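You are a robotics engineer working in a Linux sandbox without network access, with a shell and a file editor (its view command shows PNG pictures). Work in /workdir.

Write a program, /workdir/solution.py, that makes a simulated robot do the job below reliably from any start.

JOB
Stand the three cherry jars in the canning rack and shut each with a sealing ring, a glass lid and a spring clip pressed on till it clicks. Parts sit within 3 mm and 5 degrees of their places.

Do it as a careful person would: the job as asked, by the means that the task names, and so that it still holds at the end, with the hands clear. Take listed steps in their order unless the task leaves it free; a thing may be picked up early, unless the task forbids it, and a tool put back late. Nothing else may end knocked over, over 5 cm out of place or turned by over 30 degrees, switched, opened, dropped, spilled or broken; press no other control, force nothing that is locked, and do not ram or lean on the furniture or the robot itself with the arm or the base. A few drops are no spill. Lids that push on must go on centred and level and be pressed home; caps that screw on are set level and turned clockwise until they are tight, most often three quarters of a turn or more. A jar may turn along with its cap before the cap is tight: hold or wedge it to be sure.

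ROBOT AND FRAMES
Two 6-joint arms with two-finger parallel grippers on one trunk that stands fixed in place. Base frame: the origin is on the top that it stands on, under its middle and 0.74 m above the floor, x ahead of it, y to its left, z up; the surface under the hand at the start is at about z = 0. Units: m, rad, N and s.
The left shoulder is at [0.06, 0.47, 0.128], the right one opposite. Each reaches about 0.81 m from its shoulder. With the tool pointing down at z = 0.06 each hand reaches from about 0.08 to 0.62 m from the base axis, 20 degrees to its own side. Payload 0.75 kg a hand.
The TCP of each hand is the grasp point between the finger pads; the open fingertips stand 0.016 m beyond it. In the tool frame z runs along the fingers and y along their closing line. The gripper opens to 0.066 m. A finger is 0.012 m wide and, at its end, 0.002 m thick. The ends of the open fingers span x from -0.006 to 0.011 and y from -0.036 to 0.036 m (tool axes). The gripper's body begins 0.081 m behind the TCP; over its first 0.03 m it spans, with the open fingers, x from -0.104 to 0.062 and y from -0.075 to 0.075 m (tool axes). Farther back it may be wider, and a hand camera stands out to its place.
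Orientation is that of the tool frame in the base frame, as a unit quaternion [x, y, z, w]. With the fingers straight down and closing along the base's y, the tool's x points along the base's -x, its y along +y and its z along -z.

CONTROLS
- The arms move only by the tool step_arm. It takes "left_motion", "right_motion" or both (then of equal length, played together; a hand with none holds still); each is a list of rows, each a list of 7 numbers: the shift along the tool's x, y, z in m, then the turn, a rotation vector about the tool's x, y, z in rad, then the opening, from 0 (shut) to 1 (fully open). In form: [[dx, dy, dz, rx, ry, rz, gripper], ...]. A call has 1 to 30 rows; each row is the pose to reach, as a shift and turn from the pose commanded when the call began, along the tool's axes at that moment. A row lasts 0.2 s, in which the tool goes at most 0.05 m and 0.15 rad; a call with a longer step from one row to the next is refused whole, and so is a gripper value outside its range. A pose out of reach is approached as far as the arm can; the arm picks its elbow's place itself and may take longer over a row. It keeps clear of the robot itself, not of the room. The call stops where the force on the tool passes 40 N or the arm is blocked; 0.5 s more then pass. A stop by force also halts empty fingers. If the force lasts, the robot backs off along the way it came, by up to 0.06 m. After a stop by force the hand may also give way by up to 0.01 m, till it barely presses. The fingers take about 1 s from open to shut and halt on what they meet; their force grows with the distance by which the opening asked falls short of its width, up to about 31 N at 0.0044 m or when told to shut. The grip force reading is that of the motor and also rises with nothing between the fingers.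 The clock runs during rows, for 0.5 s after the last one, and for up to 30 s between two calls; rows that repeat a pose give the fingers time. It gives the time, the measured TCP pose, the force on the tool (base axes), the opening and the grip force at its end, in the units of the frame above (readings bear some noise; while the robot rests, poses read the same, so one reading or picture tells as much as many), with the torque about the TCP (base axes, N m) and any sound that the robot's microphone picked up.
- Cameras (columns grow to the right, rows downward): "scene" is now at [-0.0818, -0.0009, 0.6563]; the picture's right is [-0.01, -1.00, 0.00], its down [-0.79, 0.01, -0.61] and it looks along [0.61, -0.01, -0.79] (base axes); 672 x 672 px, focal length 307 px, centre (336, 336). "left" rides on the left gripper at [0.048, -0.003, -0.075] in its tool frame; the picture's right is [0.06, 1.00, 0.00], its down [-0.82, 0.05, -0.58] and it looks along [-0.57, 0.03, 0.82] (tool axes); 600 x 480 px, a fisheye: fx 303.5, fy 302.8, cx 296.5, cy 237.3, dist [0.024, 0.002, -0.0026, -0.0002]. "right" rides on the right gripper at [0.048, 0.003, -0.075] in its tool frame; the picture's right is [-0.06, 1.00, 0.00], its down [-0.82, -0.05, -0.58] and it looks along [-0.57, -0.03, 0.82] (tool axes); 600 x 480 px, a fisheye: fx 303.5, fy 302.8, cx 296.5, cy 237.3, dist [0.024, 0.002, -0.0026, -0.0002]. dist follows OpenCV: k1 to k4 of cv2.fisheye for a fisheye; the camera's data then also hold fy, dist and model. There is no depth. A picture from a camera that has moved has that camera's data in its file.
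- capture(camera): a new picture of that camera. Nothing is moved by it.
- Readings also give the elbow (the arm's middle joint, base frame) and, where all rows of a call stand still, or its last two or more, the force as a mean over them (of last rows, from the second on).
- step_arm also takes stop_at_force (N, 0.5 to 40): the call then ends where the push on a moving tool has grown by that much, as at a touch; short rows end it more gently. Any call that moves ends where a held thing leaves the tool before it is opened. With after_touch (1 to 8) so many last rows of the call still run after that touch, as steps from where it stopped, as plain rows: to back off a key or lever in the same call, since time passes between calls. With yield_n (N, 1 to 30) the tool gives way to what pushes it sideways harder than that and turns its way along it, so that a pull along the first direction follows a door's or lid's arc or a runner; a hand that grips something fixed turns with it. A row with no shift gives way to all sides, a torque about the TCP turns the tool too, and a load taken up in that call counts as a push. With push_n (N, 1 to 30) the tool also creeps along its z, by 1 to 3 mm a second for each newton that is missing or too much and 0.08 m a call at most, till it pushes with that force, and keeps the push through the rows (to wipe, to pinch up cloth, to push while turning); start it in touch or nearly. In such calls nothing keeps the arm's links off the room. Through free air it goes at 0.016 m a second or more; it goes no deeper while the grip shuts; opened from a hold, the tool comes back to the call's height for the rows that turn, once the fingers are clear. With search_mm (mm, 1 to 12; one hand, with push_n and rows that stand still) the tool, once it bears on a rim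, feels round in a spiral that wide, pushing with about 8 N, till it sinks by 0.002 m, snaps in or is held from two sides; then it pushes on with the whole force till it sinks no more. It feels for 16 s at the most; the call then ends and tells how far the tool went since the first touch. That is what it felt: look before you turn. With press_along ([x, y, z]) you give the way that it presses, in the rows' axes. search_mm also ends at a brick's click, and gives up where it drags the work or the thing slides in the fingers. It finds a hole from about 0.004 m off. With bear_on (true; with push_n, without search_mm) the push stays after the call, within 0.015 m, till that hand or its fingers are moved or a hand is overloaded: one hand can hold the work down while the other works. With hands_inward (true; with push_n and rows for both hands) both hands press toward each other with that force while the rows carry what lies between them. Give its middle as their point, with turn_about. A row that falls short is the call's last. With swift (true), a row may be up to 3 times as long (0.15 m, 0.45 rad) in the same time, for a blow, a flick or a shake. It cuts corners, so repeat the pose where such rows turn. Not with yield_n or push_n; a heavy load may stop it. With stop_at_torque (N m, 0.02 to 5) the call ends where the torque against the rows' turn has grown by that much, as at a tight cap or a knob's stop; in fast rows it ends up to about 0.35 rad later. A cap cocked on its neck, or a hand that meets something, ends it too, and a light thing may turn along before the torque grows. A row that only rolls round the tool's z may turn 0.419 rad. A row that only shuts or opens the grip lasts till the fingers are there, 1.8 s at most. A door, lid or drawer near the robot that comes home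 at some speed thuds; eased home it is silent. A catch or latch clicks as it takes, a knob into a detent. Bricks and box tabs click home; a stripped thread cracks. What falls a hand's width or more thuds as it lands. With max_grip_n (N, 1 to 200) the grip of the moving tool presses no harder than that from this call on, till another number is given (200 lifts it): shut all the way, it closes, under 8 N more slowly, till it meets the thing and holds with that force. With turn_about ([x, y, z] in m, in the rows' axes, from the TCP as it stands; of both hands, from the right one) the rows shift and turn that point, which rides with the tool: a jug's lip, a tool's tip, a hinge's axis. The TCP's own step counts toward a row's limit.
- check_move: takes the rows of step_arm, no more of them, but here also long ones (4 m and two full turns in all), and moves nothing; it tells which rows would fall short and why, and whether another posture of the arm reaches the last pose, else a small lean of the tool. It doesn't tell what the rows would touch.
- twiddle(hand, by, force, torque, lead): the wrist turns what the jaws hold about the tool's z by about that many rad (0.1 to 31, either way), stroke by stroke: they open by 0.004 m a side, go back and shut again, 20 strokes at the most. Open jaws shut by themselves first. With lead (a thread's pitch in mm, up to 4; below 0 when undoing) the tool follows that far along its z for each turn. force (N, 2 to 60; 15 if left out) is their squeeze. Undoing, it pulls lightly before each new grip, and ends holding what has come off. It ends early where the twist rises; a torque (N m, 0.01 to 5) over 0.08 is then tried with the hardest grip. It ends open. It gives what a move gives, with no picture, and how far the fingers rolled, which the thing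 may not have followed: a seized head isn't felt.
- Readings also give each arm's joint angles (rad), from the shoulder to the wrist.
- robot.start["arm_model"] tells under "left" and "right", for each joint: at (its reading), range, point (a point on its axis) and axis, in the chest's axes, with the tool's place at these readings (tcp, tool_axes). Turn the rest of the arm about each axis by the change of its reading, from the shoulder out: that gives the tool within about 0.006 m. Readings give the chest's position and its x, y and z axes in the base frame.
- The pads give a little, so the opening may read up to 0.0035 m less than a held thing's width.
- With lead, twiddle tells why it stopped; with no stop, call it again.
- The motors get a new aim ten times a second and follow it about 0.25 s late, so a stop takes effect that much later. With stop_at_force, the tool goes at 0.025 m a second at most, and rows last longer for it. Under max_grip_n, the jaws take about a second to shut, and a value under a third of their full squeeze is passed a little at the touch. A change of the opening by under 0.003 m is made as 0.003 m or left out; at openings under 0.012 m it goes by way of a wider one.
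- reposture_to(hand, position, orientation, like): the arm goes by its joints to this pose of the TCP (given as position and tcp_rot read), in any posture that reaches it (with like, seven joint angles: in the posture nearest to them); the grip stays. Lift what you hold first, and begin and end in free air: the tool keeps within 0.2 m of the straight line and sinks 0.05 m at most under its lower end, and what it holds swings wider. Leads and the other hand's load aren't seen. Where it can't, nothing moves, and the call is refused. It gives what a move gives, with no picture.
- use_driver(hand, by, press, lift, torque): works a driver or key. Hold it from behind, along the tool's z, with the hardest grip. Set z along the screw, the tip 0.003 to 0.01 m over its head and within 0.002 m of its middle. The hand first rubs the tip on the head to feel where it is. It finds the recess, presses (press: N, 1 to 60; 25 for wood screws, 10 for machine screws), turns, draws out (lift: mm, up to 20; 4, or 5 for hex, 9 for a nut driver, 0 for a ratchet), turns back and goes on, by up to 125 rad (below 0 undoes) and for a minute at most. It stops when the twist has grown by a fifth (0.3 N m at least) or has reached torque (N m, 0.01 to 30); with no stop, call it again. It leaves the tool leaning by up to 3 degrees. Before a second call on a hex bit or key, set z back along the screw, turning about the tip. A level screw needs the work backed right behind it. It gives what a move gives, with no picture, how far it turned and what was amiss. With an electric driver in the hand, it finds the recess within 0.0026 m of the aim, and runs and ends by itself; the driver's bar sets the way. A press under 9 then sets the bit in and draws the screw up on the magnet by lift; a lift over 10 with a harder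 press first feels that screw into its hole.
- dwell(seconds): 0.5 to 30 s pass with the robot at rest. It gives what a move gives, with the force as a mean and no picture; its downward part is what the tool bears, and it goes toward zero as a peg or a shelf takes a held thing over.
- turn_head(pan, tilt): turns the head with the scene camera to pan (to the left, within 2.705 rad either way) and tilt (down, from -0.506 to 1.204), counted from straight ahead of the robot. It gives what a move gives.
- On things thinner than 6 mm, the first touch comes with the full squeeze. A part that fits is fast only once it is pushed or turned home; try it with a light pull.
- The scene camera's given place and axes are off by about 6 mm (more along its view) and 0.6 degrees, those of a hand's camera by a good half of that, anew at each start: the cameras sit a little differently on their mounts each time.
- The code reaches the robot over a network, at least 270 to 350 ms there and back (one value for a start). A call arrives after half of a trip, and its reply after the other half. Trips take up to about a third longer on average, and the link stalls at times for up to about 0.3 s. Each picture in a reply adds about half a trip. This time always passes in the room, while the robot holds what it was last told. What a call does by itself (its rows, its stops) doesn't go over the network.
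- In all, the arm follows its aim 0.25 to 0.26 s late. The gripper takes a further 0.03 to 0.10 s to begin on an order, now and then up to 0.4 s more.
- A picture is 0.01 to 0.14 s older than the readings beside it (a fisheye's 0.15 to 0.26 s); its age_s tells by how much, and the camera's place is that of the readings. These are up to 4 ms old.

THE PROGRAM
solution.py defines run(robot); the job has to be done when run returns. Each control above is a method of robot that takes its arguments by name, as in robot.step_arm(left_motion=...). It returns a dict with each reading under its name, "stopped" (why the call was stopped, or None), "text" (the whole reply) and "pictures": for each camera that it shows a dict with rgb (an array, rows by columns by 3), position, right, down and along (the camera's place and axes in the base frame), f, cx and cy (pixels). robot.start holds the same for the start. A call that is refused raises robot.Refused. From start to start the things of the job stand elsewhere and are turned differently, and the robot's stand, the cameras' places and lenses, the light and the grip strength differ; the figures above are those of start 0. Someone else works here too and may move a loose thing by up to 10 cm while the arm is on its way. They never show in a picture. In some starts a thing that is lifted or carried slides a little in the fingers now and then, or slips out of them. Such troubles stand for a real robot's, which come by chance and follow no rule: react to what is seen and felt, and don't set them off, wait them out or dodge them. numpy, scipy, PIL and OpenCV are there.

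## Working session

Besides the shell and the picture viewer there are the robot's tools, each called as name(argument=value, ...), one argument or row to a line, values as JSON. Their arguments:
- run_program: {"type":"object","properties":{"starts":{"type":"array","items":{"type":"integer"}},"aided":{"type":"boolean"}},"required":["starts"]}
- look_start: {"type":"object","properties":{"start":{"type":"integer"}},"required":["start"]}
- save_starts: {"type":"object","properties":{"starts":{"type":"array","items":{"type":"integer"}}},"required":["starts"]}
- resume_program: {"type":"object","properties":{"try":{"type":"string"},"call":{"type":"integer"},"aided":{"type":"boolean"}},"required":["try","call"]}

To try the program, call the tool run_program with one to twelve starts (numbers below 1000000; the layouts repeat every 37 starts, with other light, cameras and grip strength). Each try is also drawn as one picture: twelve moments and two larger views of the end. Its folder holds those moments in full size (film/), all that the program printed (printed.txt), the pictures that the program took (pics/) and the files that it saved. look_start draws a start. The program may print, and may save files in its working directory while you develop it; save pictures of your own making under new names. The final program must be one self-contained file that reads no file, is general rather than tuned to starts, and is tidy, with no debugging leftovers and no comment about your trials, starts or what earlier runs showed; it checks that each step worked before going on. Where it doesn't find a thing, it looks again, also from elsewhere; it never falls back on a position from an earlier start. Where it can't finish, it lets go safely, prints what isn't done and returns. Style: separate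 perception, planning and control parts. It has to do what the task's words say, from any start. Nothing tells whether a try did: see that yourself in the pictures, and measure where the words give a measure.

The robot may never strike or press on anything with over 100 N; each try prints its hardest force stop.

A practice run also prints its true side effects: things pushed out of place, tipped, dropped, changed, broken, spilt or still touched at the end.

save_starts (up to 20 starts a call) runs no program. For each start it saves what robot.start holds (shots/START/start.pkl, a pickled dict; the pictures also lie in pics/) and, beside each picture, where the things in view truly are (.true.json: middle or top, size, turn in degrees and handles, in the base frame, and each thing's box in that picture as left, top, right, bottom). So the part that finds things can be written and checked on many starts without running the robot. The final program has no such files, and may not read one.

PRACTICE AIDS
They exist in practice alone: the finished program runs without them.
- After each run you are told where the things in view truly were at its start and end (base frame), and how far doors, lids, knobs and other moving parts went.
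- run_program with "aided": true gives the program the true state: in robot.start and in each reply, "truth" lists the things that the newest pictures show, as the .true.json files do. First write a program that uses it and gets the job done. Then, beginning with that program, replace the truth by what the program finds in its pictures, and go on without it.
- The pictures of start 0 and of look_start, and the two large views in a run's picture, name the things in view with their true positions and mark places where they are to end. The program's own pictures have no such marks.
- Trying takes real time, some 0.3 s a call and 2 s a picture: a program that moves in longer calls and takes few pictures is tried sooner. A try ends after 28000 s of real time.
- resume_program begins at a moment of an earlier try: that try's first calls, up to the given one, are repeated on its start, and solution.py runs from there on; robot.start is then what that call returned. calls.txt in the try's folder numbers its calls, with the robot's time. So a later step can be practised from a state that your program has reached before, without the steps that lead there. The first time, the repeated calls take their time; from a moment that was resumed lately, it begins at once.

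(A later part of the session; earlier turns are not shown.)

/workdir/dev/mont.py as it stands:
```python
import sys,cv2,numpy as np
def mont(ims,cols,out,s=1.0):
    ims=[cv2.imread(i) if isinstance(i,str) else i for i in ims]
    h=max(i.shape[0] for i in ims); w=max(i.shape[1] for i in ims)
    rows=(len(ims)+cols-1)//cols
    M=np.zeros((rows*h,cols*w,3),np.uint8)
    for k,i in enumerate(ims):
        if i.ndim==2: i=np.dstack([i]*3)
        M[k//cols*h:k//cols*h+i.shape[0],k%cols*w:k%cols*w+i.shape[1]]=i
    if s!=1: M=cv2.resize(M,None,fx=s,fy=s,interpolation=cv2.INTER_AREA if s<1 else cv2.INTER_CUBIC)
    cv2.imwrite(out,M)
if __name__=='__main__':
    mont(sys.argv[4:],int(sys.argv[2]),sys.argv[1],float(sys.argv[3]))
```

View /workdir/dev/v/a.png

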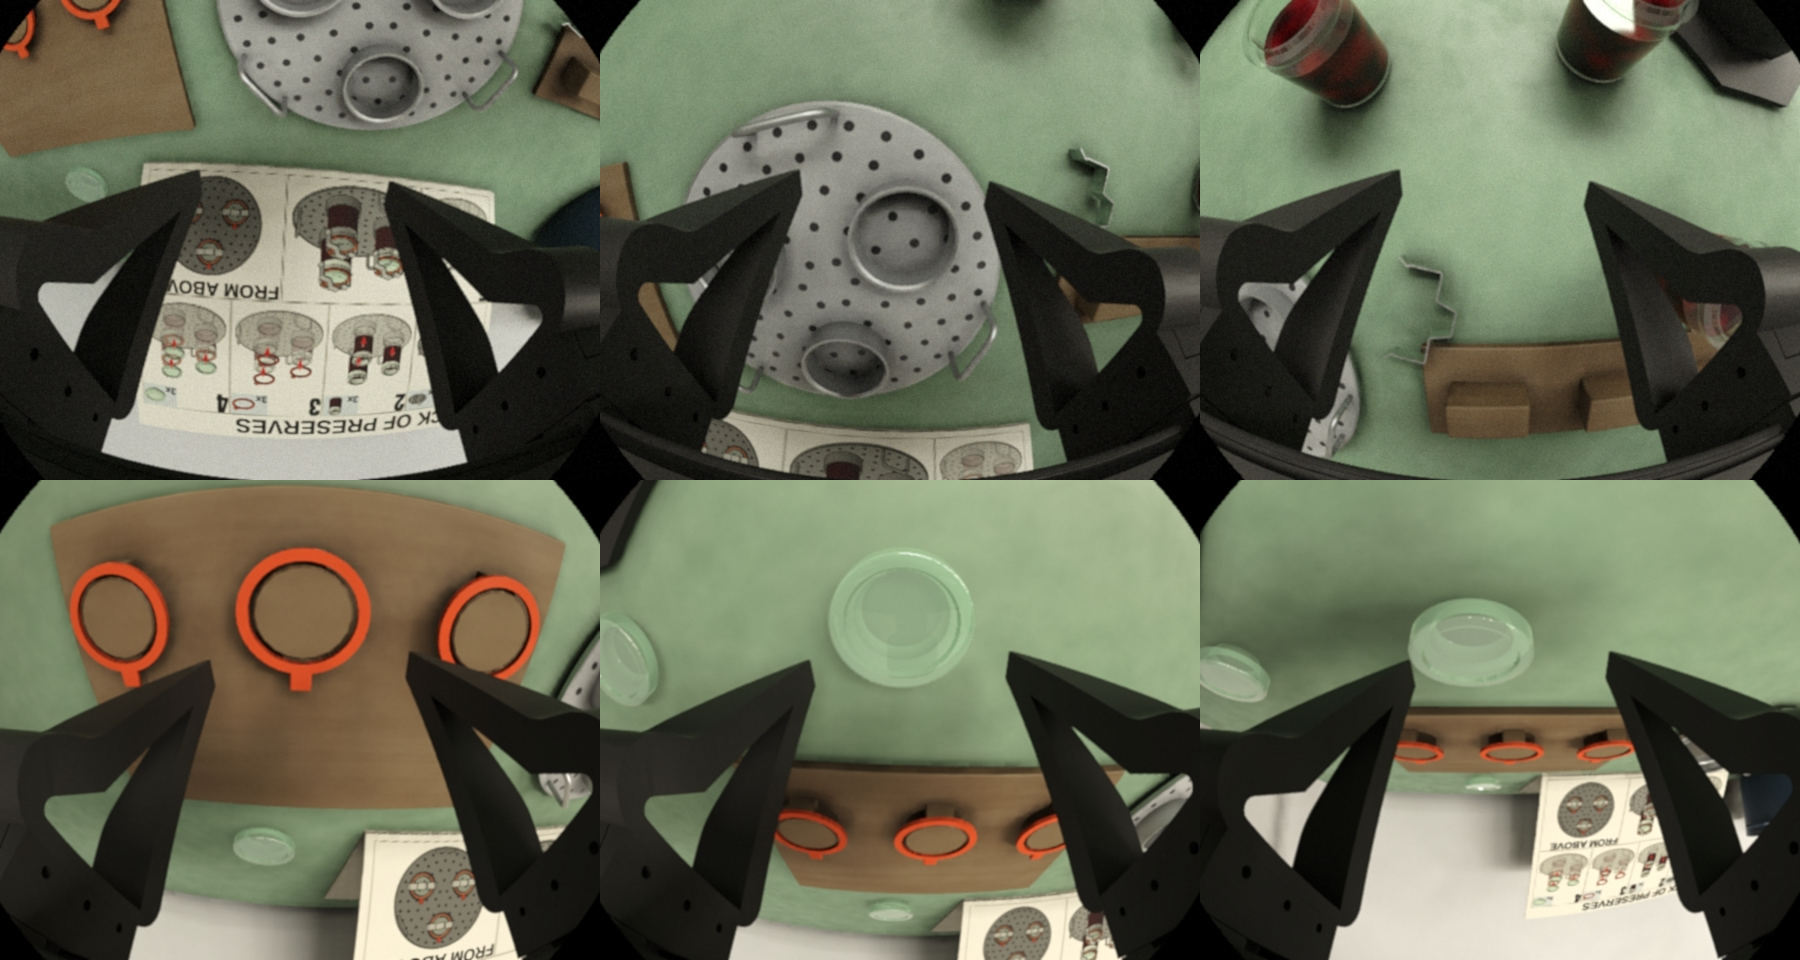

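```bash
cd /workdir; cat > dev/kin0.py <<'E'
import pickle,numpy as np
from scipy.spatial.transform import Rotation as Rot
np.set_printoptions(precision=4,suppress=True,linewidth=200)
def fk_all(m,q):
    R=np.eye(3);t=np.zeros(3);P=[];A=[]
    for i in range(7):
        a=np.array(m['axis'][i]);p=np.array(m['point'][i])
        P.append(R@p+t);A.append(R@a)
        if np.linalg.norm(a)<.5: continue
        r=Rot.from_rotvec(a/np.linalg.norm(a)*(q[i]-m['at'][i])).as_matrix()
        t=R@(p-r@p)+t;R=R@r
    return np.array(P),np.array(A),R@m['tcp']+t,R@np.array(m['tool_axes']).T
for s in [0,8,13]:
    st=pickle.load(open(f'shots/{s}/start.pkl','rb'))
    for side in ['left','right']:
        P,A,t,R=fk_all(st['arm_model'][side],np.zeros(7))
        if s==0: print(side);print(np.c_[P,A]);print(t);print(R)
        else: print(side,P[[1,3,5]].ravel(),t)
for s in range(0,37,3):
    st=pickle.load(open(f'shots/{s}/start.pkl','rb'))
    p=st['pictures']
    print(s,st['chest position'],st['arm_model']['left']['point'][1],p['scene']['position'],p['scene']['f'],p['left']['f'],p['left']['cx'],p['left']['cy'],p['left']['dist'],p['right']['f'],end=' ')
    for side in ['left','right']:
        R=Rot.from_quat(st[side+'_tcp_rot']).as_matrix()
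        print(R.T@(p[side]['position']-st[side+'_position']),R.T@p[side]['along'],end=' ')
    print()
E
python3 dev/kin0.py
```

```text
left
[[ 0.06    0.47   -0.048   0.      0.     -1.    ]
 [ 0.06    0.47   -0.      0.      1.      0.    ]
 [ 0.06    0.47    0.      0.      0.      0.    ]
 [ 0.1195  0.47    0.3001  0.      1.     -0.    ]
 [ 0.1195  0.47    0.5001  0.     -0.     -1.    ]
 [ 0.1196  0.47    0.6001  0.0001  1.     -0.    ]
 [ 0.1196  0.47    0.7048  0.0001 -0.     -1.    ]]
[0.1195 0.47   0.7998]
[[ 1.      0.0009 -0.0009]
 [-0.0009  1.      0.    ]
 [ 0.0009 -0.      1.    ]]
right
[[ 0.06   -0.47   -0.048   0.      0.      1.    ]
 [ 0.06   -0.47    0.     -0.      1.      0.    ]
 [ 0.06   -0.47    0.      0.      0.      0.    ]
 [ 0.1195 -0.47    0.3    -0.      1.      0.    ]
 [ 0.1195 -0.47    0.5001 -0.      0.      0.9999]
 [ 0.1195 -0.47    0.6001  0.      1.     -0.0001]
 [ 0.1196 -0.47    0.7048 -0.      0.0001  1.    ]]
[ 0.1196 -0.4699  0.7998]
[[ 1.     -0.0008 -0.0008]
 [ 0.0008  1.      0.0001]
 [ 0.0009 -0.      1.    ]]
left [0.06   0.47   0.     0.1195 0.47   0.3    0.1195 0.47   0.6001] [0.1194 0.47   0.7998]
right [ 0.06   -0.47    0.      0.1195 -0.47    0.3     0.1195 -0.47    0.6   ] [ 0.1194 -0.47    0.7997]
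left [0.06   0.47   0.     0.1195 0.47   0.3001 0.1195 0.47   0.6   ] [0.1194 0.47   0.7998]
right [ 0.06   -0.47    0.      0.1195 -0.47    0.3     0.1195 -0.4699  0.6001] [ 0.1194 -0.47    0.7999]
0 [0.0, -0.0002, 0.1281] [0.06, 0.47, 0.0] [-0.0818 -0.0009  0.6563] 307.2 303.5 296.5 237.3 [ 0.024   0.002  -0.0026 -0.0002] 303.5 [ 0.0477 -0.003  -0.0751] [-0.5742  0.0352  0.818 ] [ 0.0478  0.0037 -0.0733] [-0.5741 -0.0346  0.8181] 
3 [-0.0, -0.0, 0.128] [0.06, 0.47, 0.0] [-0.0911  0.0066  0.646 ] 325.8 303.5 296.5 237.3 [ 0.024   0.002  -0.0026 -0.0002] 303.5 [ 0.048  -0.0029 -0.0752] [-0.5759  0.0337  0.8168] [ 0.0464  0.0032 -0.0709] [-0.5759 -0.0351  0.8168] 
6 [-0.0002, 0.0001, 0.1281] [0.06, 0.47, 0.0] [-0.0938  0.0077  0.6438] 334.8 303.5 296.5 237.3 [ 0.024   0.002  -0.0026 -0.0002] 303.5 [ 0.0478 -0.0031 -0.0756] [-0.5742  0.035   0.818 ] [ 0.0478  0.0037 -0.0731] [-0.5751 -0.0352  0.8174] 
9 [-0.0001, 0.0001, 0.128] [0.06, 0.47, 0.0] [-0.0959 -0.0158  0.6432] 322.0 303.5 296.5 237.3 [ 0.024   0.002  -0.0026 -0.0002] 303.5 [ 0.0478 -0.0033 -0.0754] [-0.5734  0.0358  0.8185] [ 0.0484  0.0034 -0.0732] [-0.5734 -0.0319  0.8187] 
12 [0.0, 0.0001, 0.1281] [0.06, 0.47, 0.0] [-0.1021  0.0151  0.638 ] 346.9 303.5 296.5 237.3 [ 0.024   0.002  -0.0026 -0.0002] 303.5 [ 0.0477 -0.0028 -0.0757] [-0.5734  0.0343  0.8186] [ 0.048   0.0025 -0.0731] [-0.5724 -0.0368  0.8191] 
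15 [0.0001, 0.0, 0.1276] [0.06, 0.47, 0.0] [-0.0969  0.019   0.6364] 257.2 303.5 296.5 237.3 [ 0.024   0.002  -0.0026 -0.0002] 303.5 [ 0.0483 -0.0029 -0.0754] [-0.5734  0.0349  0.8186] [ 0.0477  0.0027 -0.0734] [-0.5738 -0.0342  0.8183] 
18 [-0.0003, -0.0002, 0.128] [0.06, 0.47, 0.0] [-0.0992  0.0126  0.6398] 281.0 303.5 296.5 237.3 [ 0.024   0.002  -0.0026 -0.0002] 303.5 [ 0.0477 -0.0028 -0.0756] [-0.5722  0.035   0.8194] [ 0.0482  0.0031 -0.0731] [-0.5725 -0.0352  0.8192] 
21 [-0.0, 0.0002, 0.1279] [0.06, 0.47, 0.0] [-0.0862  0.0138  0.6523] 270.8 303.5 296.5 237.3 [ 0.024   0.002  -0.0026 -0.0002] 303.5 [ 0.0481 -0.0032 -0.0755] [-0.5745  0.0367  0.8177] [ 0.0475  0.0032 -0.0736] [-0.5739 -0.0339  0.8182] 
24 [0.0, 0.0001, 0.128] [0.06, 0.47, 0.0] [-0.0804  0.0008  0.6581] 273.8 303.5 296.5 237.3 [ 0.024   0.002  -0.0026 -0.0002] 303.5 [ 0.0483 -0.0029 -0.0754] [-0.5741  0.0336  0.8182] [ 0.0473  0.0024 -0.0732] [-0.5738 -0.0364  0.8182] 
27 [0.0, 0.0, 0.1279] [0.06, 0.47, 0.0] [-0.0933 -0.002   0.6438] 292.0 303.5 296.5 237.3 [ 0.024   0.002  -0.0026 -0.0002] 303.5 [ 0.0477 -0.0032 -0.0757] [-0.5734  0.0342  0.8186] [ 0.0476  0.0036 -0.0728] [-0.574  -0.0353  0.8181] 
30 [-0.0, 0.0002, 0.1281] [0.06, 0.47, 0.0] [-0.0999  0.0045  0.6384] 251.3 303.5 296.5 237.3 [ 0.024   0.002  -0.0026 -0.0002] 303.5 [ 0.0478 -0.003  -0.0752] [-0.5748  0.0332  0.8177] [ 0.0478  0.0032 -0.0731] [-0.5737 -0.034   0.8184] 
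33 [0.0002, -0.0, 0.1279] [0.06, 0.47, 0.0] [-0.0901  0.011   0.6477] 282.2 303.5 296.5 237.3 [ 0.024   0.002  -0.0026 -0.0002] 303.5 [ 0.0478 -0.0028 -0.0756] [-0.5727  0.0362  0.8189] [ 0.0483  0.0023 -0.0729] [-0.5749 -0.0341  0.8176] 
36 [-0.0, 0.0001, 0.128] [0.06, 0.47, 0.0] [-0.0865  0.0072  0.6509] 307.7 303.5 296.5 237.3 [ 0.024   0.002  -0.0026 -0.0002] 303.5 [ 0.0484 -0.0028 -0.0755] [-0.5739  0.0346  0.8182] [ 0.0472  0.0027 -0.0732] [-0.5729 -0.0328  0.819 ] 
```

View /workdir/runs/004_start0/film.png

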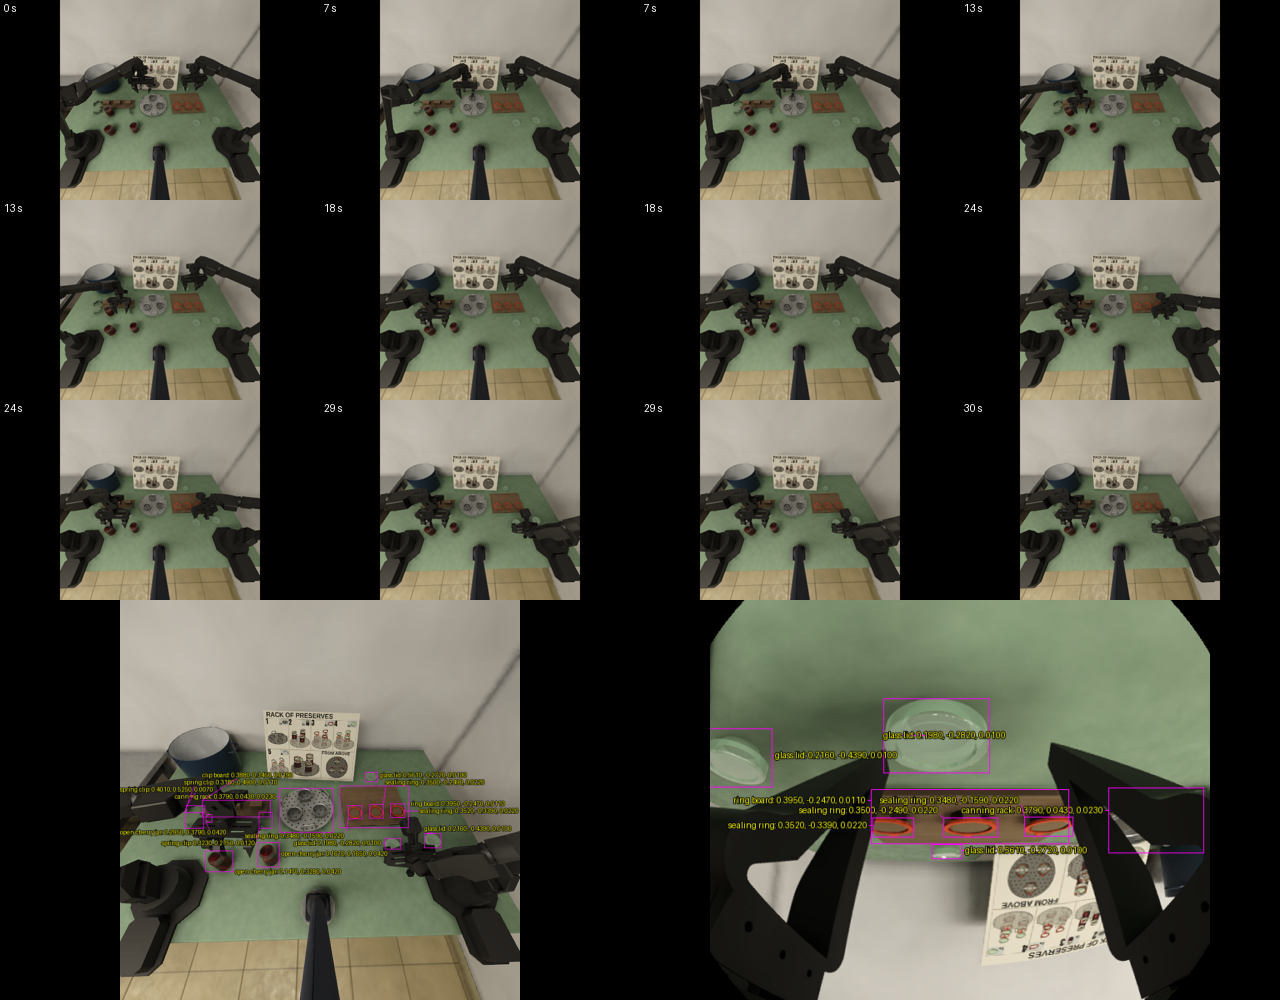

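```bash
cd /workdir; python3 - <<'E'
import sys; sys.path.insert(0,'dev')
from mont import *
mont([f'shots/{s}/pics/000_scene.png' for s in range(2,22)],5,'dev/v/a.png',0.55)
mont([f'shots/{s}/pics/000_left.png' for s in range(2,12)]+[f'shots/{s}/pics/000_right.png' for s in range(2,12)],5,'dev/v/b.png',0.6)
E
```

```text
(no output)
```

View /workdir/dev/v/a.png

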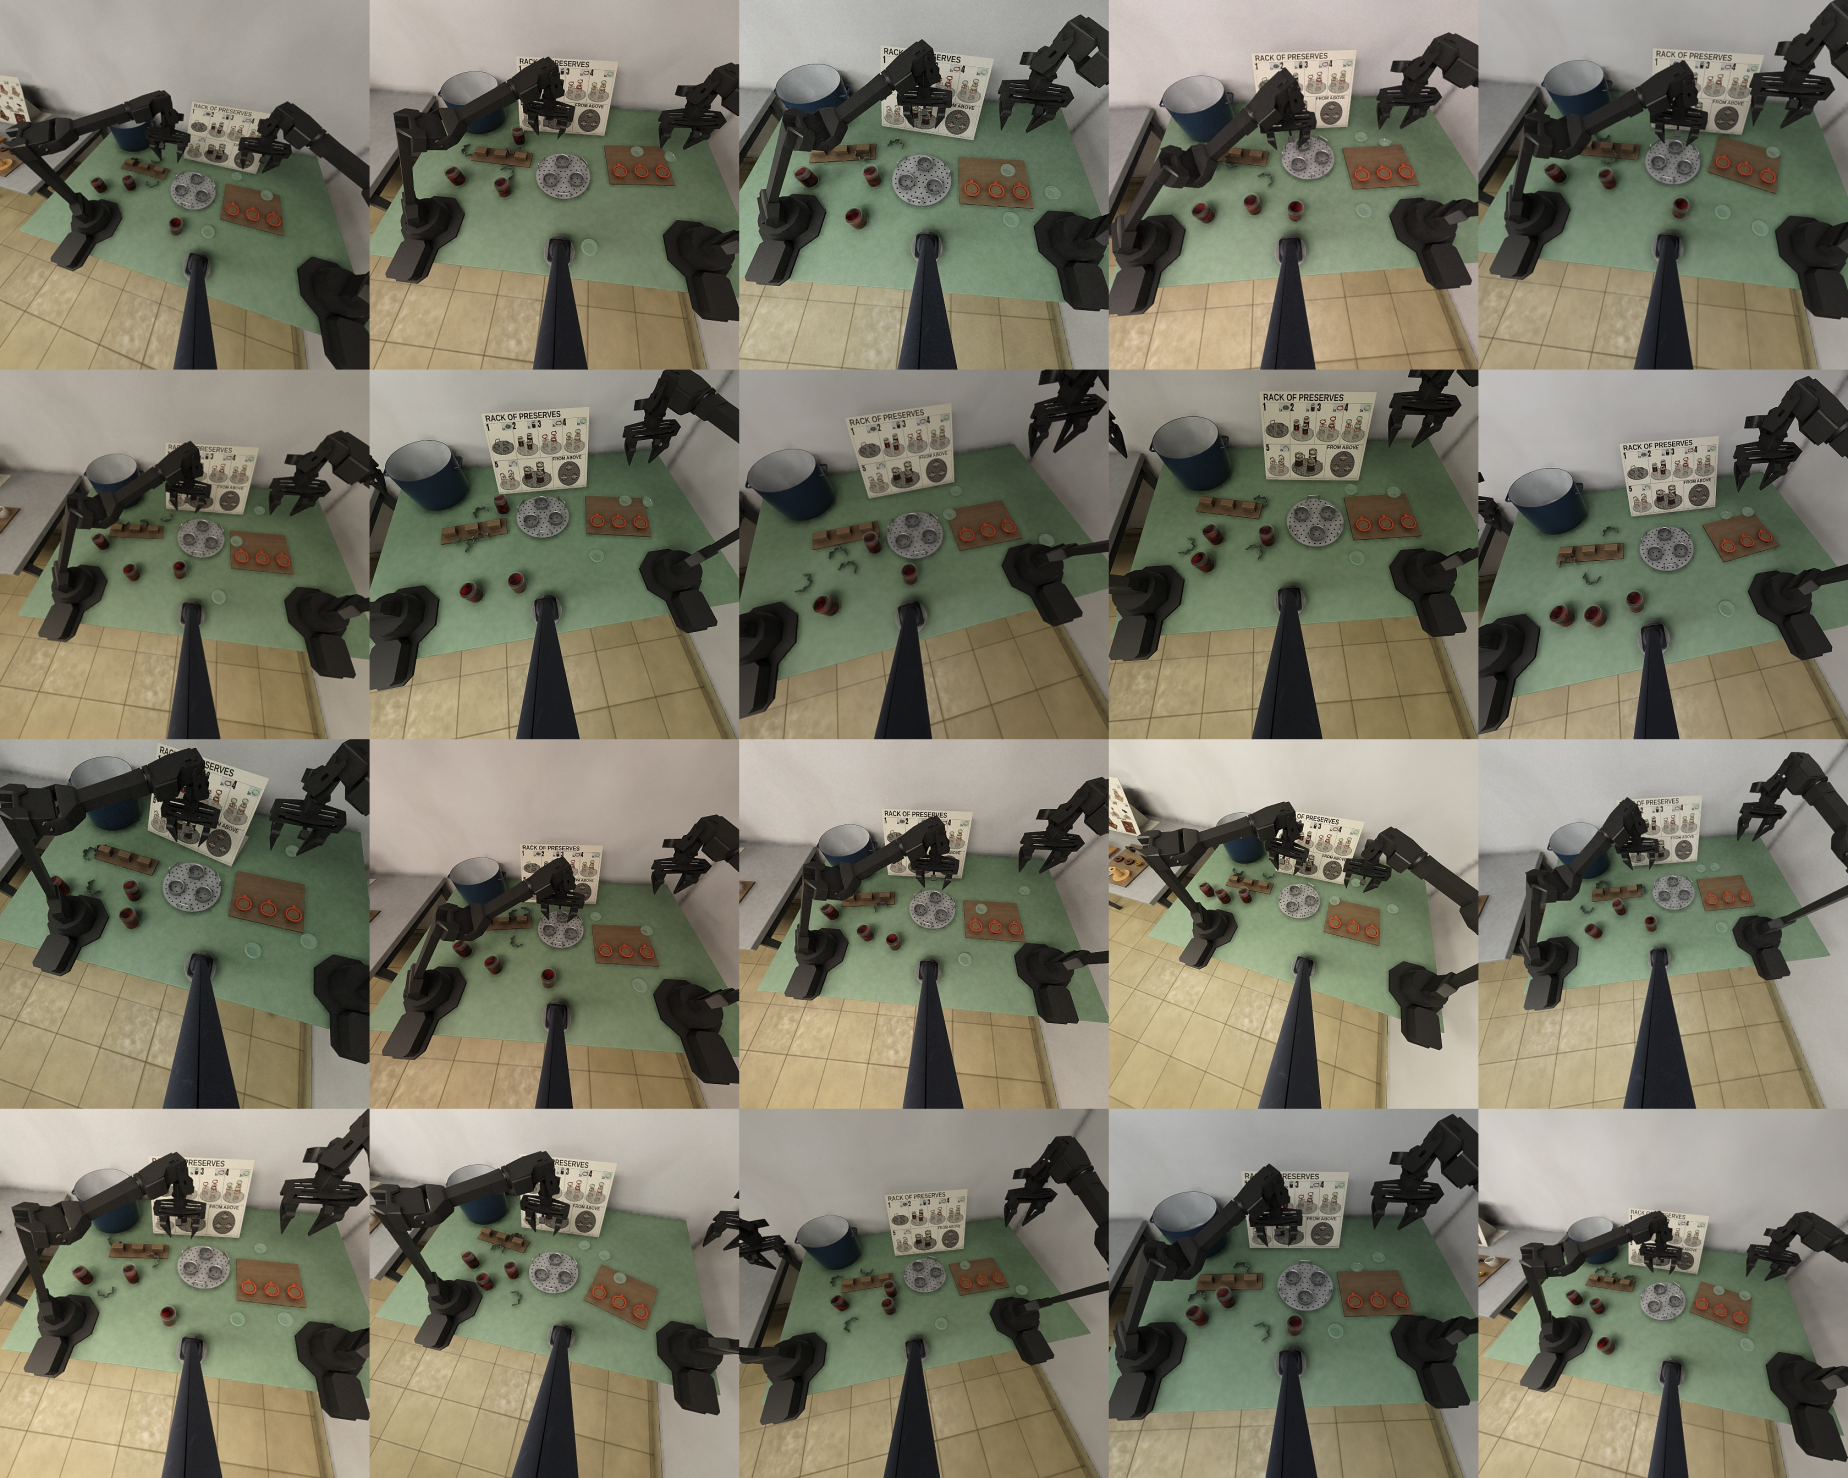

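View /workdir/dev/v/b.png

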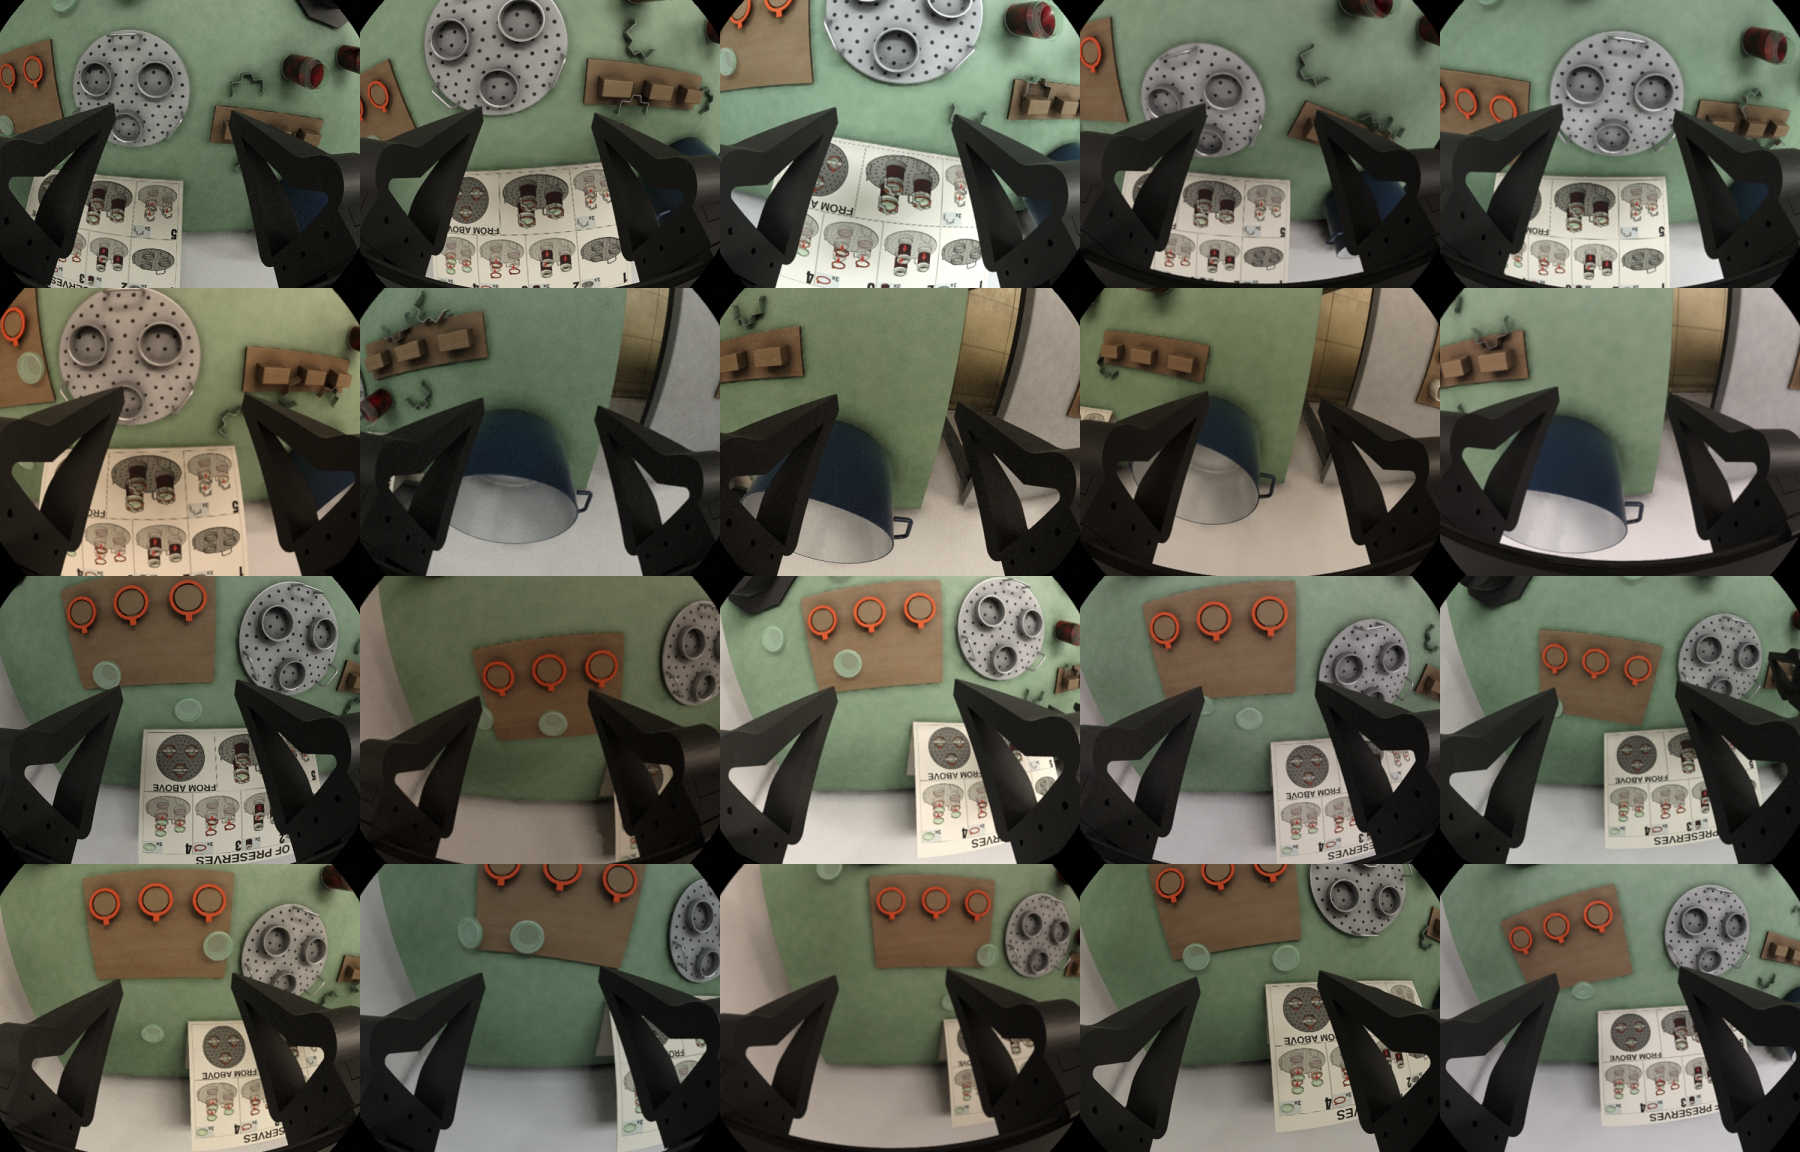

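```bash
cd /workdir; cat > dev/core0.py <<'E'
import numpy as np, pickle, time, cv2
from scipy.spatial.transform import Rotation as Rot
np.set_printoptions(precision=4,suppress=True,linewidth=200)
DOWN=np.diag([-1.,1.,-1.])
def Rz(a): c,s=np.cos(a),np.sin(a); return np.array([[c,-s,0],[s,c,0],[0,0,1.]])
def Ry(a): c,s=np.cos(a),np.sin(a); return np.array([[c,0,s],[0,1.,0],[-s,0,c]])
def Rx(a): c,s=np.cos(a),np.sin(a); return np.array([[1.,0,0],[0,c,-s],[0,s,c]])
rad=np.radians; deg=np.degrees
def wrap(a): return (a+np.pi)%(2*np.pi)-np.pi
def T_(R,p):
    T=np.eye(4);T[:3,:3]=R;T[:3,3]=p;return T
def rv(R): return Rot.from_matrix(R).as_rotvec()
def mat(v): return Rot.from_rotvec(v).as_matrix()
inv=np.linalg.inv
LO=np.array([-3.054,-1.815,0.035,-3.054,-1.8326,-3.054]);HI=np.array([3.054,1.2217,3.1067,3.054,2.199,3.054])
SH={'left':np.array([.06,.47,.128]),'right':np.array([.06,-.47,.128])}
SG={'left':np.array([-1,1,1,-1,1,-1.]),'right':np.ones(6)}
UP=np.array([.0595,0,.3]);FORE=.3;HAND=.1997
def fk(side,q):
    R0=Rz(q[0]);R2=R0@Ry(q[1]+q[2]);w=SH[side]+R0@Ry(q[1])@UP+R2[:,2]*FORE
    R=R2@Rz(q[3])@Ry(q[4])@Rz(q[5]);return T_(R,w+R[:,2]*HAND)
def ik_all(side,T):
    w=T[:3,3]-T[:3,2]*HAND-SH[side];a=np.arctan2(w[1],w[0]);r=np.hypot(w[0],w[1]);L=np.linalg.norm(UP);b=np.arctan2(UP[0],UP[2])
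    c=(r*r+w[2]**2-L*L-FORE**2)/(2*L*FORE)
    if abs(c)>1: return []
    e=np.arccos(c);q1=np.arctan2(r,w[2])-np.arctan2(FORE*np.sin(e),L+FORE*np.cos(e))-b;q2=e+b
    M=(Rz(a)@Ry(q1+q2)).T@T[:3,:3];out=[]
    for s in (1,-1):
        q=np.array([a,q1,q2,np.arctan2(s*M[1,2],s*M[0,2]),s*np.arccos(np.clip(M[2,2],-1,1)),np.arctan2(s*M[2,1],-s*M[2,0])])
        out.append(q)
    return out
def ik(side,T,near):
    s=ik_all(side,T)
    return min(s,key=lambda q:np.abs(q-near).sum()) if s else None
def ok(q,m=0.03): return q is not None and (q>LO+m).all() and (q<HI-m).all() and q[2]>0.42
def tool(p,az=0,tilt=0,roll=0):
    return T_(Rz(rad(az))@Ry(-rad(tilt))@DOWN@Rz(rad(roll)),p)
def jq(d,side): return np.array(d[side+'_joint angles'])[[0,1,3,4,5,6]]*SG[side]
def pose(d,side): return T_(Rot.from_quat(d[side+'_tcp_rot']).as_matrix(),d[side+'_position'])
def camT(p): return T_(np.array([p['right'],p['down'],p['along']]).T,p['position'])
def project(p,C,X):
    X=(np.asarray(X,float)-C[:3,3])@C[:3,:3]
    if 'dist' not in p: return np.stack([p['cx']+p['f']*X[...,0]/X[...,2],p['cy']+p['f']*X[...,1]/X[...,2]],-1)
    r=np.hypot(X[...,0],X[...,1])+1e-12;t=np.arctan2(r,X[...,2]);k=p['dist'];t2=t*t
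    d=t*(1+t2*(k[0]+t2*(k[1]+t2*(k[2]+t2*k[3]))))/r
    return np.stack([p['cx']+p['f']*d*X[...,0],p['cy']+p['fy']*d*X[...,1]],-1)
def rays(p,C,uv):
    uv=np.asarray(uv,float);x=(uv[...,0]-p['cx'])/p['f'];y=(uv[...,1]-p['cy'])/p.get('fy',p['f'])
    if 'dist' not in p: v=np.stack([x,y,np.ones_like(x)],-1);v/=np.linalg.norm(v,axis=-1,keepdims=True)
    else:
        d=np.hypot(x,y)+1e-12;t=d.copy();k=p['dist']
        for _ in range(6): t2=t*t;t=d/(1+t2*(k[0]+t2*(k[1]+t2*(k[2]+t2*k[3]))))
        v=np.stack([np.sin(t)*x/d,np.sin(t)*y/d,np.cos(t)],-1)
    return v@C[:3,:3].T
def on_plane(p,C,uv,z):
    v=rays(p,C,uv);return C[:3,3]+v*((z-C[2,3])/v[...,2])[...,None]
LOG=[]
class Arm:
    def __init__(s,robot,side):
        s.r=robot; s.side=side; s.read(robot.start); s.C=s.T.copy(); s.qc=s.q.copy(); s.g=1.0
    def read(s,d):
        s.d=d; s.T=pose(d,s.side); s.q=jq(d,s.side); s.F=np.array(d[s.side+'_wrist_force'])
    def rows(s,Ts,g=None,**kw):
        g=s.g if g is None else g
        for k in range(0,len(Ts),30):
            rows=[]
            for T in Ts[k:k+30]:
                D=inv(s.C)@T; rows.append([float(x) for x in list(D[:3,3])+list(rv(D[:3,:3]))+[g]])
            d=s.r.step_arm(**{s.side+'_motion':rows},**kw); s.C=T.copy(); s.read(d); s.qc=ik(s.side,T,s.q); s.g=g
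            LOG.append(dict(kind='move',side=s.side,qc=s.qc,q=s.q,T=s.T,C=s.C,F=s.F,g=g,d={k:v for k,v in d.items() if k not in('truth','pictures')}))
            if d['stopped']: print('STOP',d['stopped']); break
        return d
    def line(s,T,v=0.045,w=0.14,hold=0,**kw):
        assert ok(ik(s.side,T,s.qc)),ik(s.side,T,s.qc)
        dp=T[:3,3]-s.C[:3,3];dr=rv(s.C[:3,:3].T@T[:3,:3]);n=int(max(1,np.ceil(np.linalg.norm(dp)/v),np.ceil(np.linalg.norm(dr)/w)))
        return s.rows([T_(s.C[:3,:3]@mat(dr*k/n),s.C[:3,3]+dp*k/n) for k in range(1,n+1)]+[T]*hold,**kw)
    def joint(s,q,hold=0,**kw):
        assert ok(q),q
        n=1
        while 1:
            Ts=[fk(s.side,s.qc+(q-s.qc)*k/n) for k in range(n+1)];Ts[0]=s.C
            if all(np.linalg.norm(a[:3,3]-b[:3,3])<.047 and np.linalg.norm(rv(a[:3,:3].T@b[:3,:3]))<.14 for a,b in zip(Ts,Ts[1:])): break
            n+=1
        return s.rows(Ts[1:]+[Ts[-1]]*hold,**kw)
    def repost(s,q):
        T=fk(s.side,q);ql=q*SG[s.side]
        d=s.r.reposture_to(hand=s.side,position=[float(x) for x in T[:3,3]],orientation=[float(x) for x in Rot.from_matrix(T[:3,:3]).as_quat()],like=[float(x) for x in np.insert(ql,2,0)])
        s.C=T;s.qc=q.copy();s.read(d)
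        LOG.append(dict(kind='repost',side=s.side,qc=s.qc,q=s.q,T=s.T,C=s.C,F=s.F,g=s.g,d={k:v for k,v in d.items() if k not in('truth','pictures')}))
        return d
    def snap(s,tag,cam=None):
        d=s.r.capture(camera=cam or s.side)
        LOG.append(dict(kind='pic',tag=tag,side=s.side,pic=d['pictures'][cam or s.side],truth=d.get('truth'),q=s.q,qc=s.qc,T=s.T,F=s.F,g=s.g,w=s.d[s.side+'_gripper_width']))
        return d
def save():
    pickle.dump(LOG,open('log.pkl','wb'))
def thing(d,name): return [t for t in d['truth'] if t['name']==name]
E
cat dev/core0.py > solution.py; cat >> solution.py <<'E'
def run(robot):
    L=Arm(robot,'left'); R=Arm(robot,'right')
    rng=np.random.default_rng(1)
    c=np.array(thing(robot.start,'canning rack')[0]['centre']);c[2]=0
    try:
      for A in (R,L): A.repost(ik(A.side,tool([.3,SH[A.side][1],.28]),A.q)); print(A.d['clock'],A.q-A.qc)
      for A in (L,R):
        n=0
        az0=deg(np.arctan2(*(c-SH[A.side])[[1,0]]))
        A.joint(ik(A.side,tool(c+[-.1,np.sign(SH[A.side][1])*.1,.22],az0,0),A.qc))
        while n<40:
            T=tool(c+[rng.uniform(-.18,.08),rng.uniform(-.2,.2),rng.uniform(.12,.25)],az0+rng.uniform(-100,100),rng.uniform(-10,40),rng.uniform(-180,180))
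            q=ik_all(A.side,T)
            if not q or not ok(q[0],.1) or q[0][4]<.3 or abs(q[0][3])>1.4: continue
            v=c-(T[:3,3]+T[:3,:3]@[.048,0,-.075]);v/=np.linalg.norm(v)
            if v@T[:3,:3]@[-.35,0,.94]<.93: continue
            if min(fk(A.side,A.qc+(q[0]-A.qc)*k/10)[2,3] for k in range(11))<.115: continue
            A.joint(q[0],hold=2,g=float(rng.choice([1,1,1,.75,.5,.25,0]))); A.snap('cal'); n+=1
            if n%8==0:
                for k in range(6): A.joint(A.qc+rng.normal(size=6)*.012)
        A.line(T_(A.C[:3,:3],A.C[:3,3]+[0,np.sign(SH[A.side][1])*.05,.05]))
        A.joint(ik(A.side,tool([.3,SH[A.side][1],.28]),A.q),g=1.)
    finally: save()
E
```

```text
(no output)
```

run_program(
  starts=[4],
  aided=true,
)

```text
start 4: the program ran to its end; ended at 454 s after 235 calls; force stops 0; side effects: none; picture: runs/005_start4/film.png
truly, at the start (base frame, m): canning rack middle [0.261, 0.035, 0.023], turned -97.0 degrees; open cherry jar middle [0.24, 0.218, 0.042], turned 146.0 degrees; sealing ring middle [0.228, -0.155, 0.022], turned -90.0 degrees; glass lid middle [0.117, -0.287, 0.01], turned -19.0 degrees; open cherry jar middle [0.075, 0.24, 0.042], turned -141.0 degrees; sealing ring middle [0.228, -0.245, 0.022], turned -90.0 degrees; glass lid middle [0.315, -0.299, 0.018], turned 58.0 degrees; open cherry jar middle [0.22, 0.462, 0.042], turned 49.0 degrees; sealing ring middle [0.228, -0.335, 0.022], turned -90.0 degrees; glass lid middle [0.232, -0.457, 0.01], turned 12.0 degrees; spring clip middle [0.429, 0.158, 0.007], turned 82.0 degrees; spring clip middle [0.345, 0.285, 0.015], turned -87.0 degrees; spring clip middle [0.396, 0.537, 0.011], turned 49.0 degrees; leaflet middle [0.597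, 0.018, 0.133], turned -98.0 degrees; ring board middle [0.273, -0.245, 0.011], turned -90.0 degrees; clip board middle [0.364, 0.373, 0.019], turned -82.0 degrees
truly, at the end (base frame, m): canning rack middle [0.261, 0.035, 0.023], turned -97.0 degrees; open cherry jar middle [0.24, 0.218, 0.042], turned 146.0 degrees; sealing ring middle [0.228, -0.155, 0.022], turned -90.0 degrees; glass lid middle [0.117, -0.287, 0.01], turned -19.0 degrees; open cherry jar middle [0.075, 0.24, 0.042], turned -141.0 degrees; sealing ring middle [0.228, -0.245, 0.022], turned -90.0 degrees; glass lid middle [0.315, -0.299, 0.018], turned 58.0 degrees; open cherry jar middle [0.22, 0.462, 0.042], turned 49.0 degrees; sealing ring middle [0.228, -0.335, 0.022], turned -90.0 degrees; glass lid middle [0.232, -0.457, 0.01], turned 12.0 degrees; spring clip middle [0.429, 0.158, 0.007], turned 82.0 degrees; spring clip middle [0.345, 0.285, 0.015], turned -87.0 degrees; spring clip middle [0.396, 0.537, 0.011], turned 49.0 degrees; clip board middle [0.364, 0.373, 0.019], turned -82.0 degrees; ring board middle [0.273, -0.245, 0.011], turned -90.0 degrees; canning pot middle [0.578, 0.51, 0.085], turned -90.0 degrees
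1.9 [ 0.007   0.0137 -0.0008 -0.002   0.0035  0.003 ]
4.4 [-0.005   0.0137 -0.0008 -0.002   0.0035 -0.    ]
```

```bash
cd /workdir; cat > dev/an1.py <<'E'
import sys; sys.path.insert(0,'dev')
from core0 import *
L=pickle.load(open('runs/005_start4/log.pkl','rb'))
prev={}
n=0
for e in L:
    if e['kind']=='pic': continue
    s=e['side']
    if s in prev and n<32 and s=='left':
        n+=1
        print(np.round((e['qc']-prev[s]['qc'])*1e3).astype(int),'err',np.round((e['q']-e['qc'])*1e3).astype(int),'mv',np.round((e['q']-prev[s]['q'])*1e3).astype(int),'fk',np.round((fk(s,e['q'])-e['T'])[:3,3]*1e3,1),e['F'],e['d'][s+'_gripper_width'],e['g'],e['d']['clock'])
    prev[s]=e
E
python3 dev/an1.py | sed 's/  */ /g'
```

```text
[-1278 347 -143 0 -204 -140] err [ 0 -2 13 0 6 4] mv [-1273 332 -129 2 -202 -136] fk [ 0.2 -0.1 0.3] [-2.4 5.9 -2.7] 0.066 1.0 7.2
[ -71 116 -157 -42 30 -1801] err [ 2 2 16 2 0 0] mv [ -69 120 -155 -40 24 -1805] fk [0.2 0.1 0.6] [-1.6 5. -1.6] 0.066 1.0 11.0
[-134 -31 523 750 -743 2621] err [ 1 24 3 -6 9 -2] mv [-135 -10 510 742 -733 2618] fk [ 0. 0.3 -0.4] [ 0.5 -9.2 -1.8] 0.0 0.0 17.8
[ 504 262 -602 -701 594 623] err [ 2 8 10 7 3 0] mv [ 505 246 -594 -688 588 625] fk [ 0.4 0.5 -0.4] [-6.1 6.7 -1.7] 0.066 1.0 20.6
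[ -199 502 -942 27 519 -2734] err [ 1 14 -1 -4 8 3] mv [ -199 508 -953 17 524 -2730] fk [-0. -0. 0.1] [-6.2 16.4 -5.4] 0.066 1.0 26.1
[ 232 -1267 2082 -853 -1195 1349] err [16 10 -1 4 20 14] mv [ 247 -1271 2082 -846 -1182 1360] fk [-0.3 0.2 -0. ] [ 3.3 -5.3 -0.4] 0.066 1.0 30.1
[ 71 223 -555 442 299 -2016] err [ -6 0 21 0 -10 5] mv [ 48 213 -534 438 269 -2025] fk [-0. 0. -0.1] [-4.9 4.7 -3.9] 0.0165 0.25 34.3
[-596 150 -153 847 375 1064] err [ 3 -1 21 -6 -4 -1] mv [-587 148 -153 841 381 1058] fk [-0.2 0.4 -0.3] [ 0.1 7.2 -3.3] 0.066 1.0 39.1
[ 137 -279 106 -79 11 1941] err [-1 15 -1 -2 2 3] mv [ 133 -263 84 -75 17 1944] fk [-0. -0.1 -0.2] [ 0.6 -7.2 2.7] 0.066 1.0 43.4
[ 5 3 -17 9 -8 -14] err [-6 12 16 -4 4 2] mv [ 0 0 0 7 -7 -14] fk [-0.2 -0.3 -0.2] [-0.8 -1.6 -2.8] 0.066 1.0 44.8
[ 1 -2 2 -19 22 -7] err [-5 10 13 6 -2 2] mv [ 2 -4 0 -9 16 -7] fk [0.2 0.7 0.1] [ 0.8 -4.9 -1.5] 0.066 1.0 45.8
[-18 7 -4 4 -4 -1] err [ 6 3 18 -3 2 2] mv [-7 0 0 -5 0 -1] fk [ 0. 0.3 -0.1] [ 0.2 3.4 -3.6] 0.066 1.0 46.7
[ 3 -9 8 -6 -10 1] err [ 4 12 9 0 11 4] mv [ 0 0 0 -3 -2 3] fk [ 0.2 0.3 -0.2] [ 0.4 -0.6 -2.3] 0.066 1.0 47.7
[ 5 -3 -10 7 -21 -12] err [-2 11 16 -5 9 0] mv [ 0 -3 -4 3 -23 -16] fk [0.2 0.3 0.1] [-0.3 0.1 -3.3] 0.066 1.0 48.7
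[ 0 -16 0 -1 11 -11] err [-2 12 13 -4 -2 10] mv [ 0 -16 -2 0 0 -1] fk [ 0.1 -0.1 0.1] [ 0.2 -2.1 -3.4] 0.066 1.0 49.7
[ 546 511 -489 -768 -143 -2665] err [-4 0 21 7 0 -2] mv [ 544 499 -481 -757 -141 -2678] fk [ 0. -0. 0.3] [-6.1 7.2 -4. ] 0.033 0.5 55.9
[ -98 149 147 -268 -278 -303] err [2 7 3 6 5 8] mv [ -92 156 129 -269 -272 -293] fk [ 0. 0.2 -0.1] [ 0.9 -0.7 3.6] 0.066 1.0 58.3
[-310 147 -629 332 594 261] err [ 1 9 9 3 -3 -3] mv [-311 150 -622 328 585 251] fk [-0.4 -0.3 0.1] [-5.8 12.5 -6.3] 0.0501 0.75 61.5
[ -29 -145 321 167 -230 934] err [ 6 31 4 -2 5 -2] mv [ -24 -124 316 162 -222 934] fk [-0. -0.1 0.6] [ 5.9 -13.3 2.8] 0.066 1.0 64.8
[ 204 2 36 149 192 3528] err [-1 22 3 -1 0 0] mv [ 197 -7 35 151 187 3531] fk [-0.4 0.1 -0.2] [ 1.5 -2. -1.6] 0.066 1.0 71.4
[ -528 -383 385 437 -103 -2579] err [ 3 22 1 -9 0 9] mv [ -524 -382 382 429 -103 -2571] fk [-0.4 0.1 0.2] [ 1.6 -6.9 2.8] 0.066 1.0 76.2
[ 216 361 -267 -428 5 -1187] err [ 2 6 7 2 7 10] mv [ 215 345 -261 -417 12 -1185] fk [0.4 0.4 0.3] [-2.2 9.9 -2.9] 0.0163 0.25 80.1
[ 197 326 -396 -55 -29 2966] err [-5 5 14 5 3 -8] mv [ 190 325 -388 -53 -33 2948] fk [ 0.1 0.4 -0.3] [-7.1 12.1 -3.2] 0.0163 0.25 85.7
[-11 8 7 3 -16 -7] err [ 1 7 5 1 8 -1] mv [ -5 10 -2 0 -11 0] fk [-0.1 -0.3 0.7] [-2.4 5.2 1.3] 0.0163 0.25 87.1
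[ 20 -15 -10 -2 10 3] err [-3 23 15 3 -2 -4] mv [16 0 0 0 0 0] fk [ 0.2 -0.3 0.7] [-1.4 2.1 -4.5] 0.0163 0.25 88.2
[ 9 -13 11 7 -19 18] err [-5 36 3 -1 11 -6] mv [ 7 0 -1 2 -7 16] fk [ 0.7 0.4 -0. ] [ 3.6 -8.7 -1.2] 0.0163 0.25 89.2
[ 28 -9 1 17 -18 -24] err [ 1 30 9 -2 2 5] mv [ 33 -15 7 16 -26 -13] fk [ 0.5 0.2 -0.3] [ 8.2 -14.8 2. ] 0.0163 0.25 90.1
[-16 -7 -7 7 3 -15] err [ 2 33 17 -5 -1 8] mv [-14 -4 1 5 0 -12] fk [-0. 0.1 0.1] [ 4.5 -7.9 -2.6] 0.0163 0.25 91.1
[ 7 22 14 12 0 12] err [-4 10 3 -2 3 0] mv [ 1 0 0 14 4 4] fk [-1. 0.1 -0.3] [-1.7 3.8 0.8] 0.0163 0.25 92.1
[ -142 124 -266 102 336 -3443] err [ 2 12 4 -3 5 5] mv [ -137 126 -265 101 338 -3437] fk [-0.4 -0. 0.3] [-4.8 17. -4.6] 0.0493 0.75 98.1
[-147 -33 -186 300 187 3085] err [ 3 27 30 -4 -9 -10] mv [-145 -18 -160 299 173 3070] fk [0.6 0.4 0.6] [ 2.7 -12.4 0.9] 0.066 1.0 104.4
[ 768 -803 1257 -1087 -612 -678] err [-1 22 0 9 6 3] mv [ 764 -808 1227 -1074 -597 -665] fk [-0. 0.3 0.2] [ 8.6 -4.5 3.1] 0.0166 0.25 109.2
```

```bash
cd /workdir; cat > dev/an2.py <<'E'
import sys; sys.path.insert(0,'dev')
from core0 import *
from mont import mont
L=[e for e in pickle.load(open('runs/005_start4/log.pkl','rb')) if e['kind']=='pic']
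def top(p,C,c,z,half,res):
    g=np.arange(-half,half,res)
    X=np.stack([c[0]-g[:,None]+0*g,c[1]-g[None]+0*g[:,None],np.full((len(g),len(g)),z)],-1)
    uv=project(p,C,X).astype(np.float32)
    return cv2.remap(p['rgb'],uv[...,0],uv[...,1],cv2.INTER_CUBIC)[...,::-1].copy()
if __name__=='__main__':
    sc=[(camT(e['pic'])[2,2],i) for i,e in enumerate(L)]
    idx=[i for _,i in sorted(sc)[:8]]
    ims=[]
    for i in idx:
        p=L[i]['pic'];im=top(p,camT(p),[.261,.035],.003,.135,.0006);cv2.circle(im,(225,225),int(.115/.0006),(0,0,255),1);cv2.putText(im,str(i),(5,20),0,.6,(0,0,255),2);ims.append(im)
    mont(ims,4,'dev/v/a.png')
E
python3 dev/an2.py
```

```text
(no output)
```

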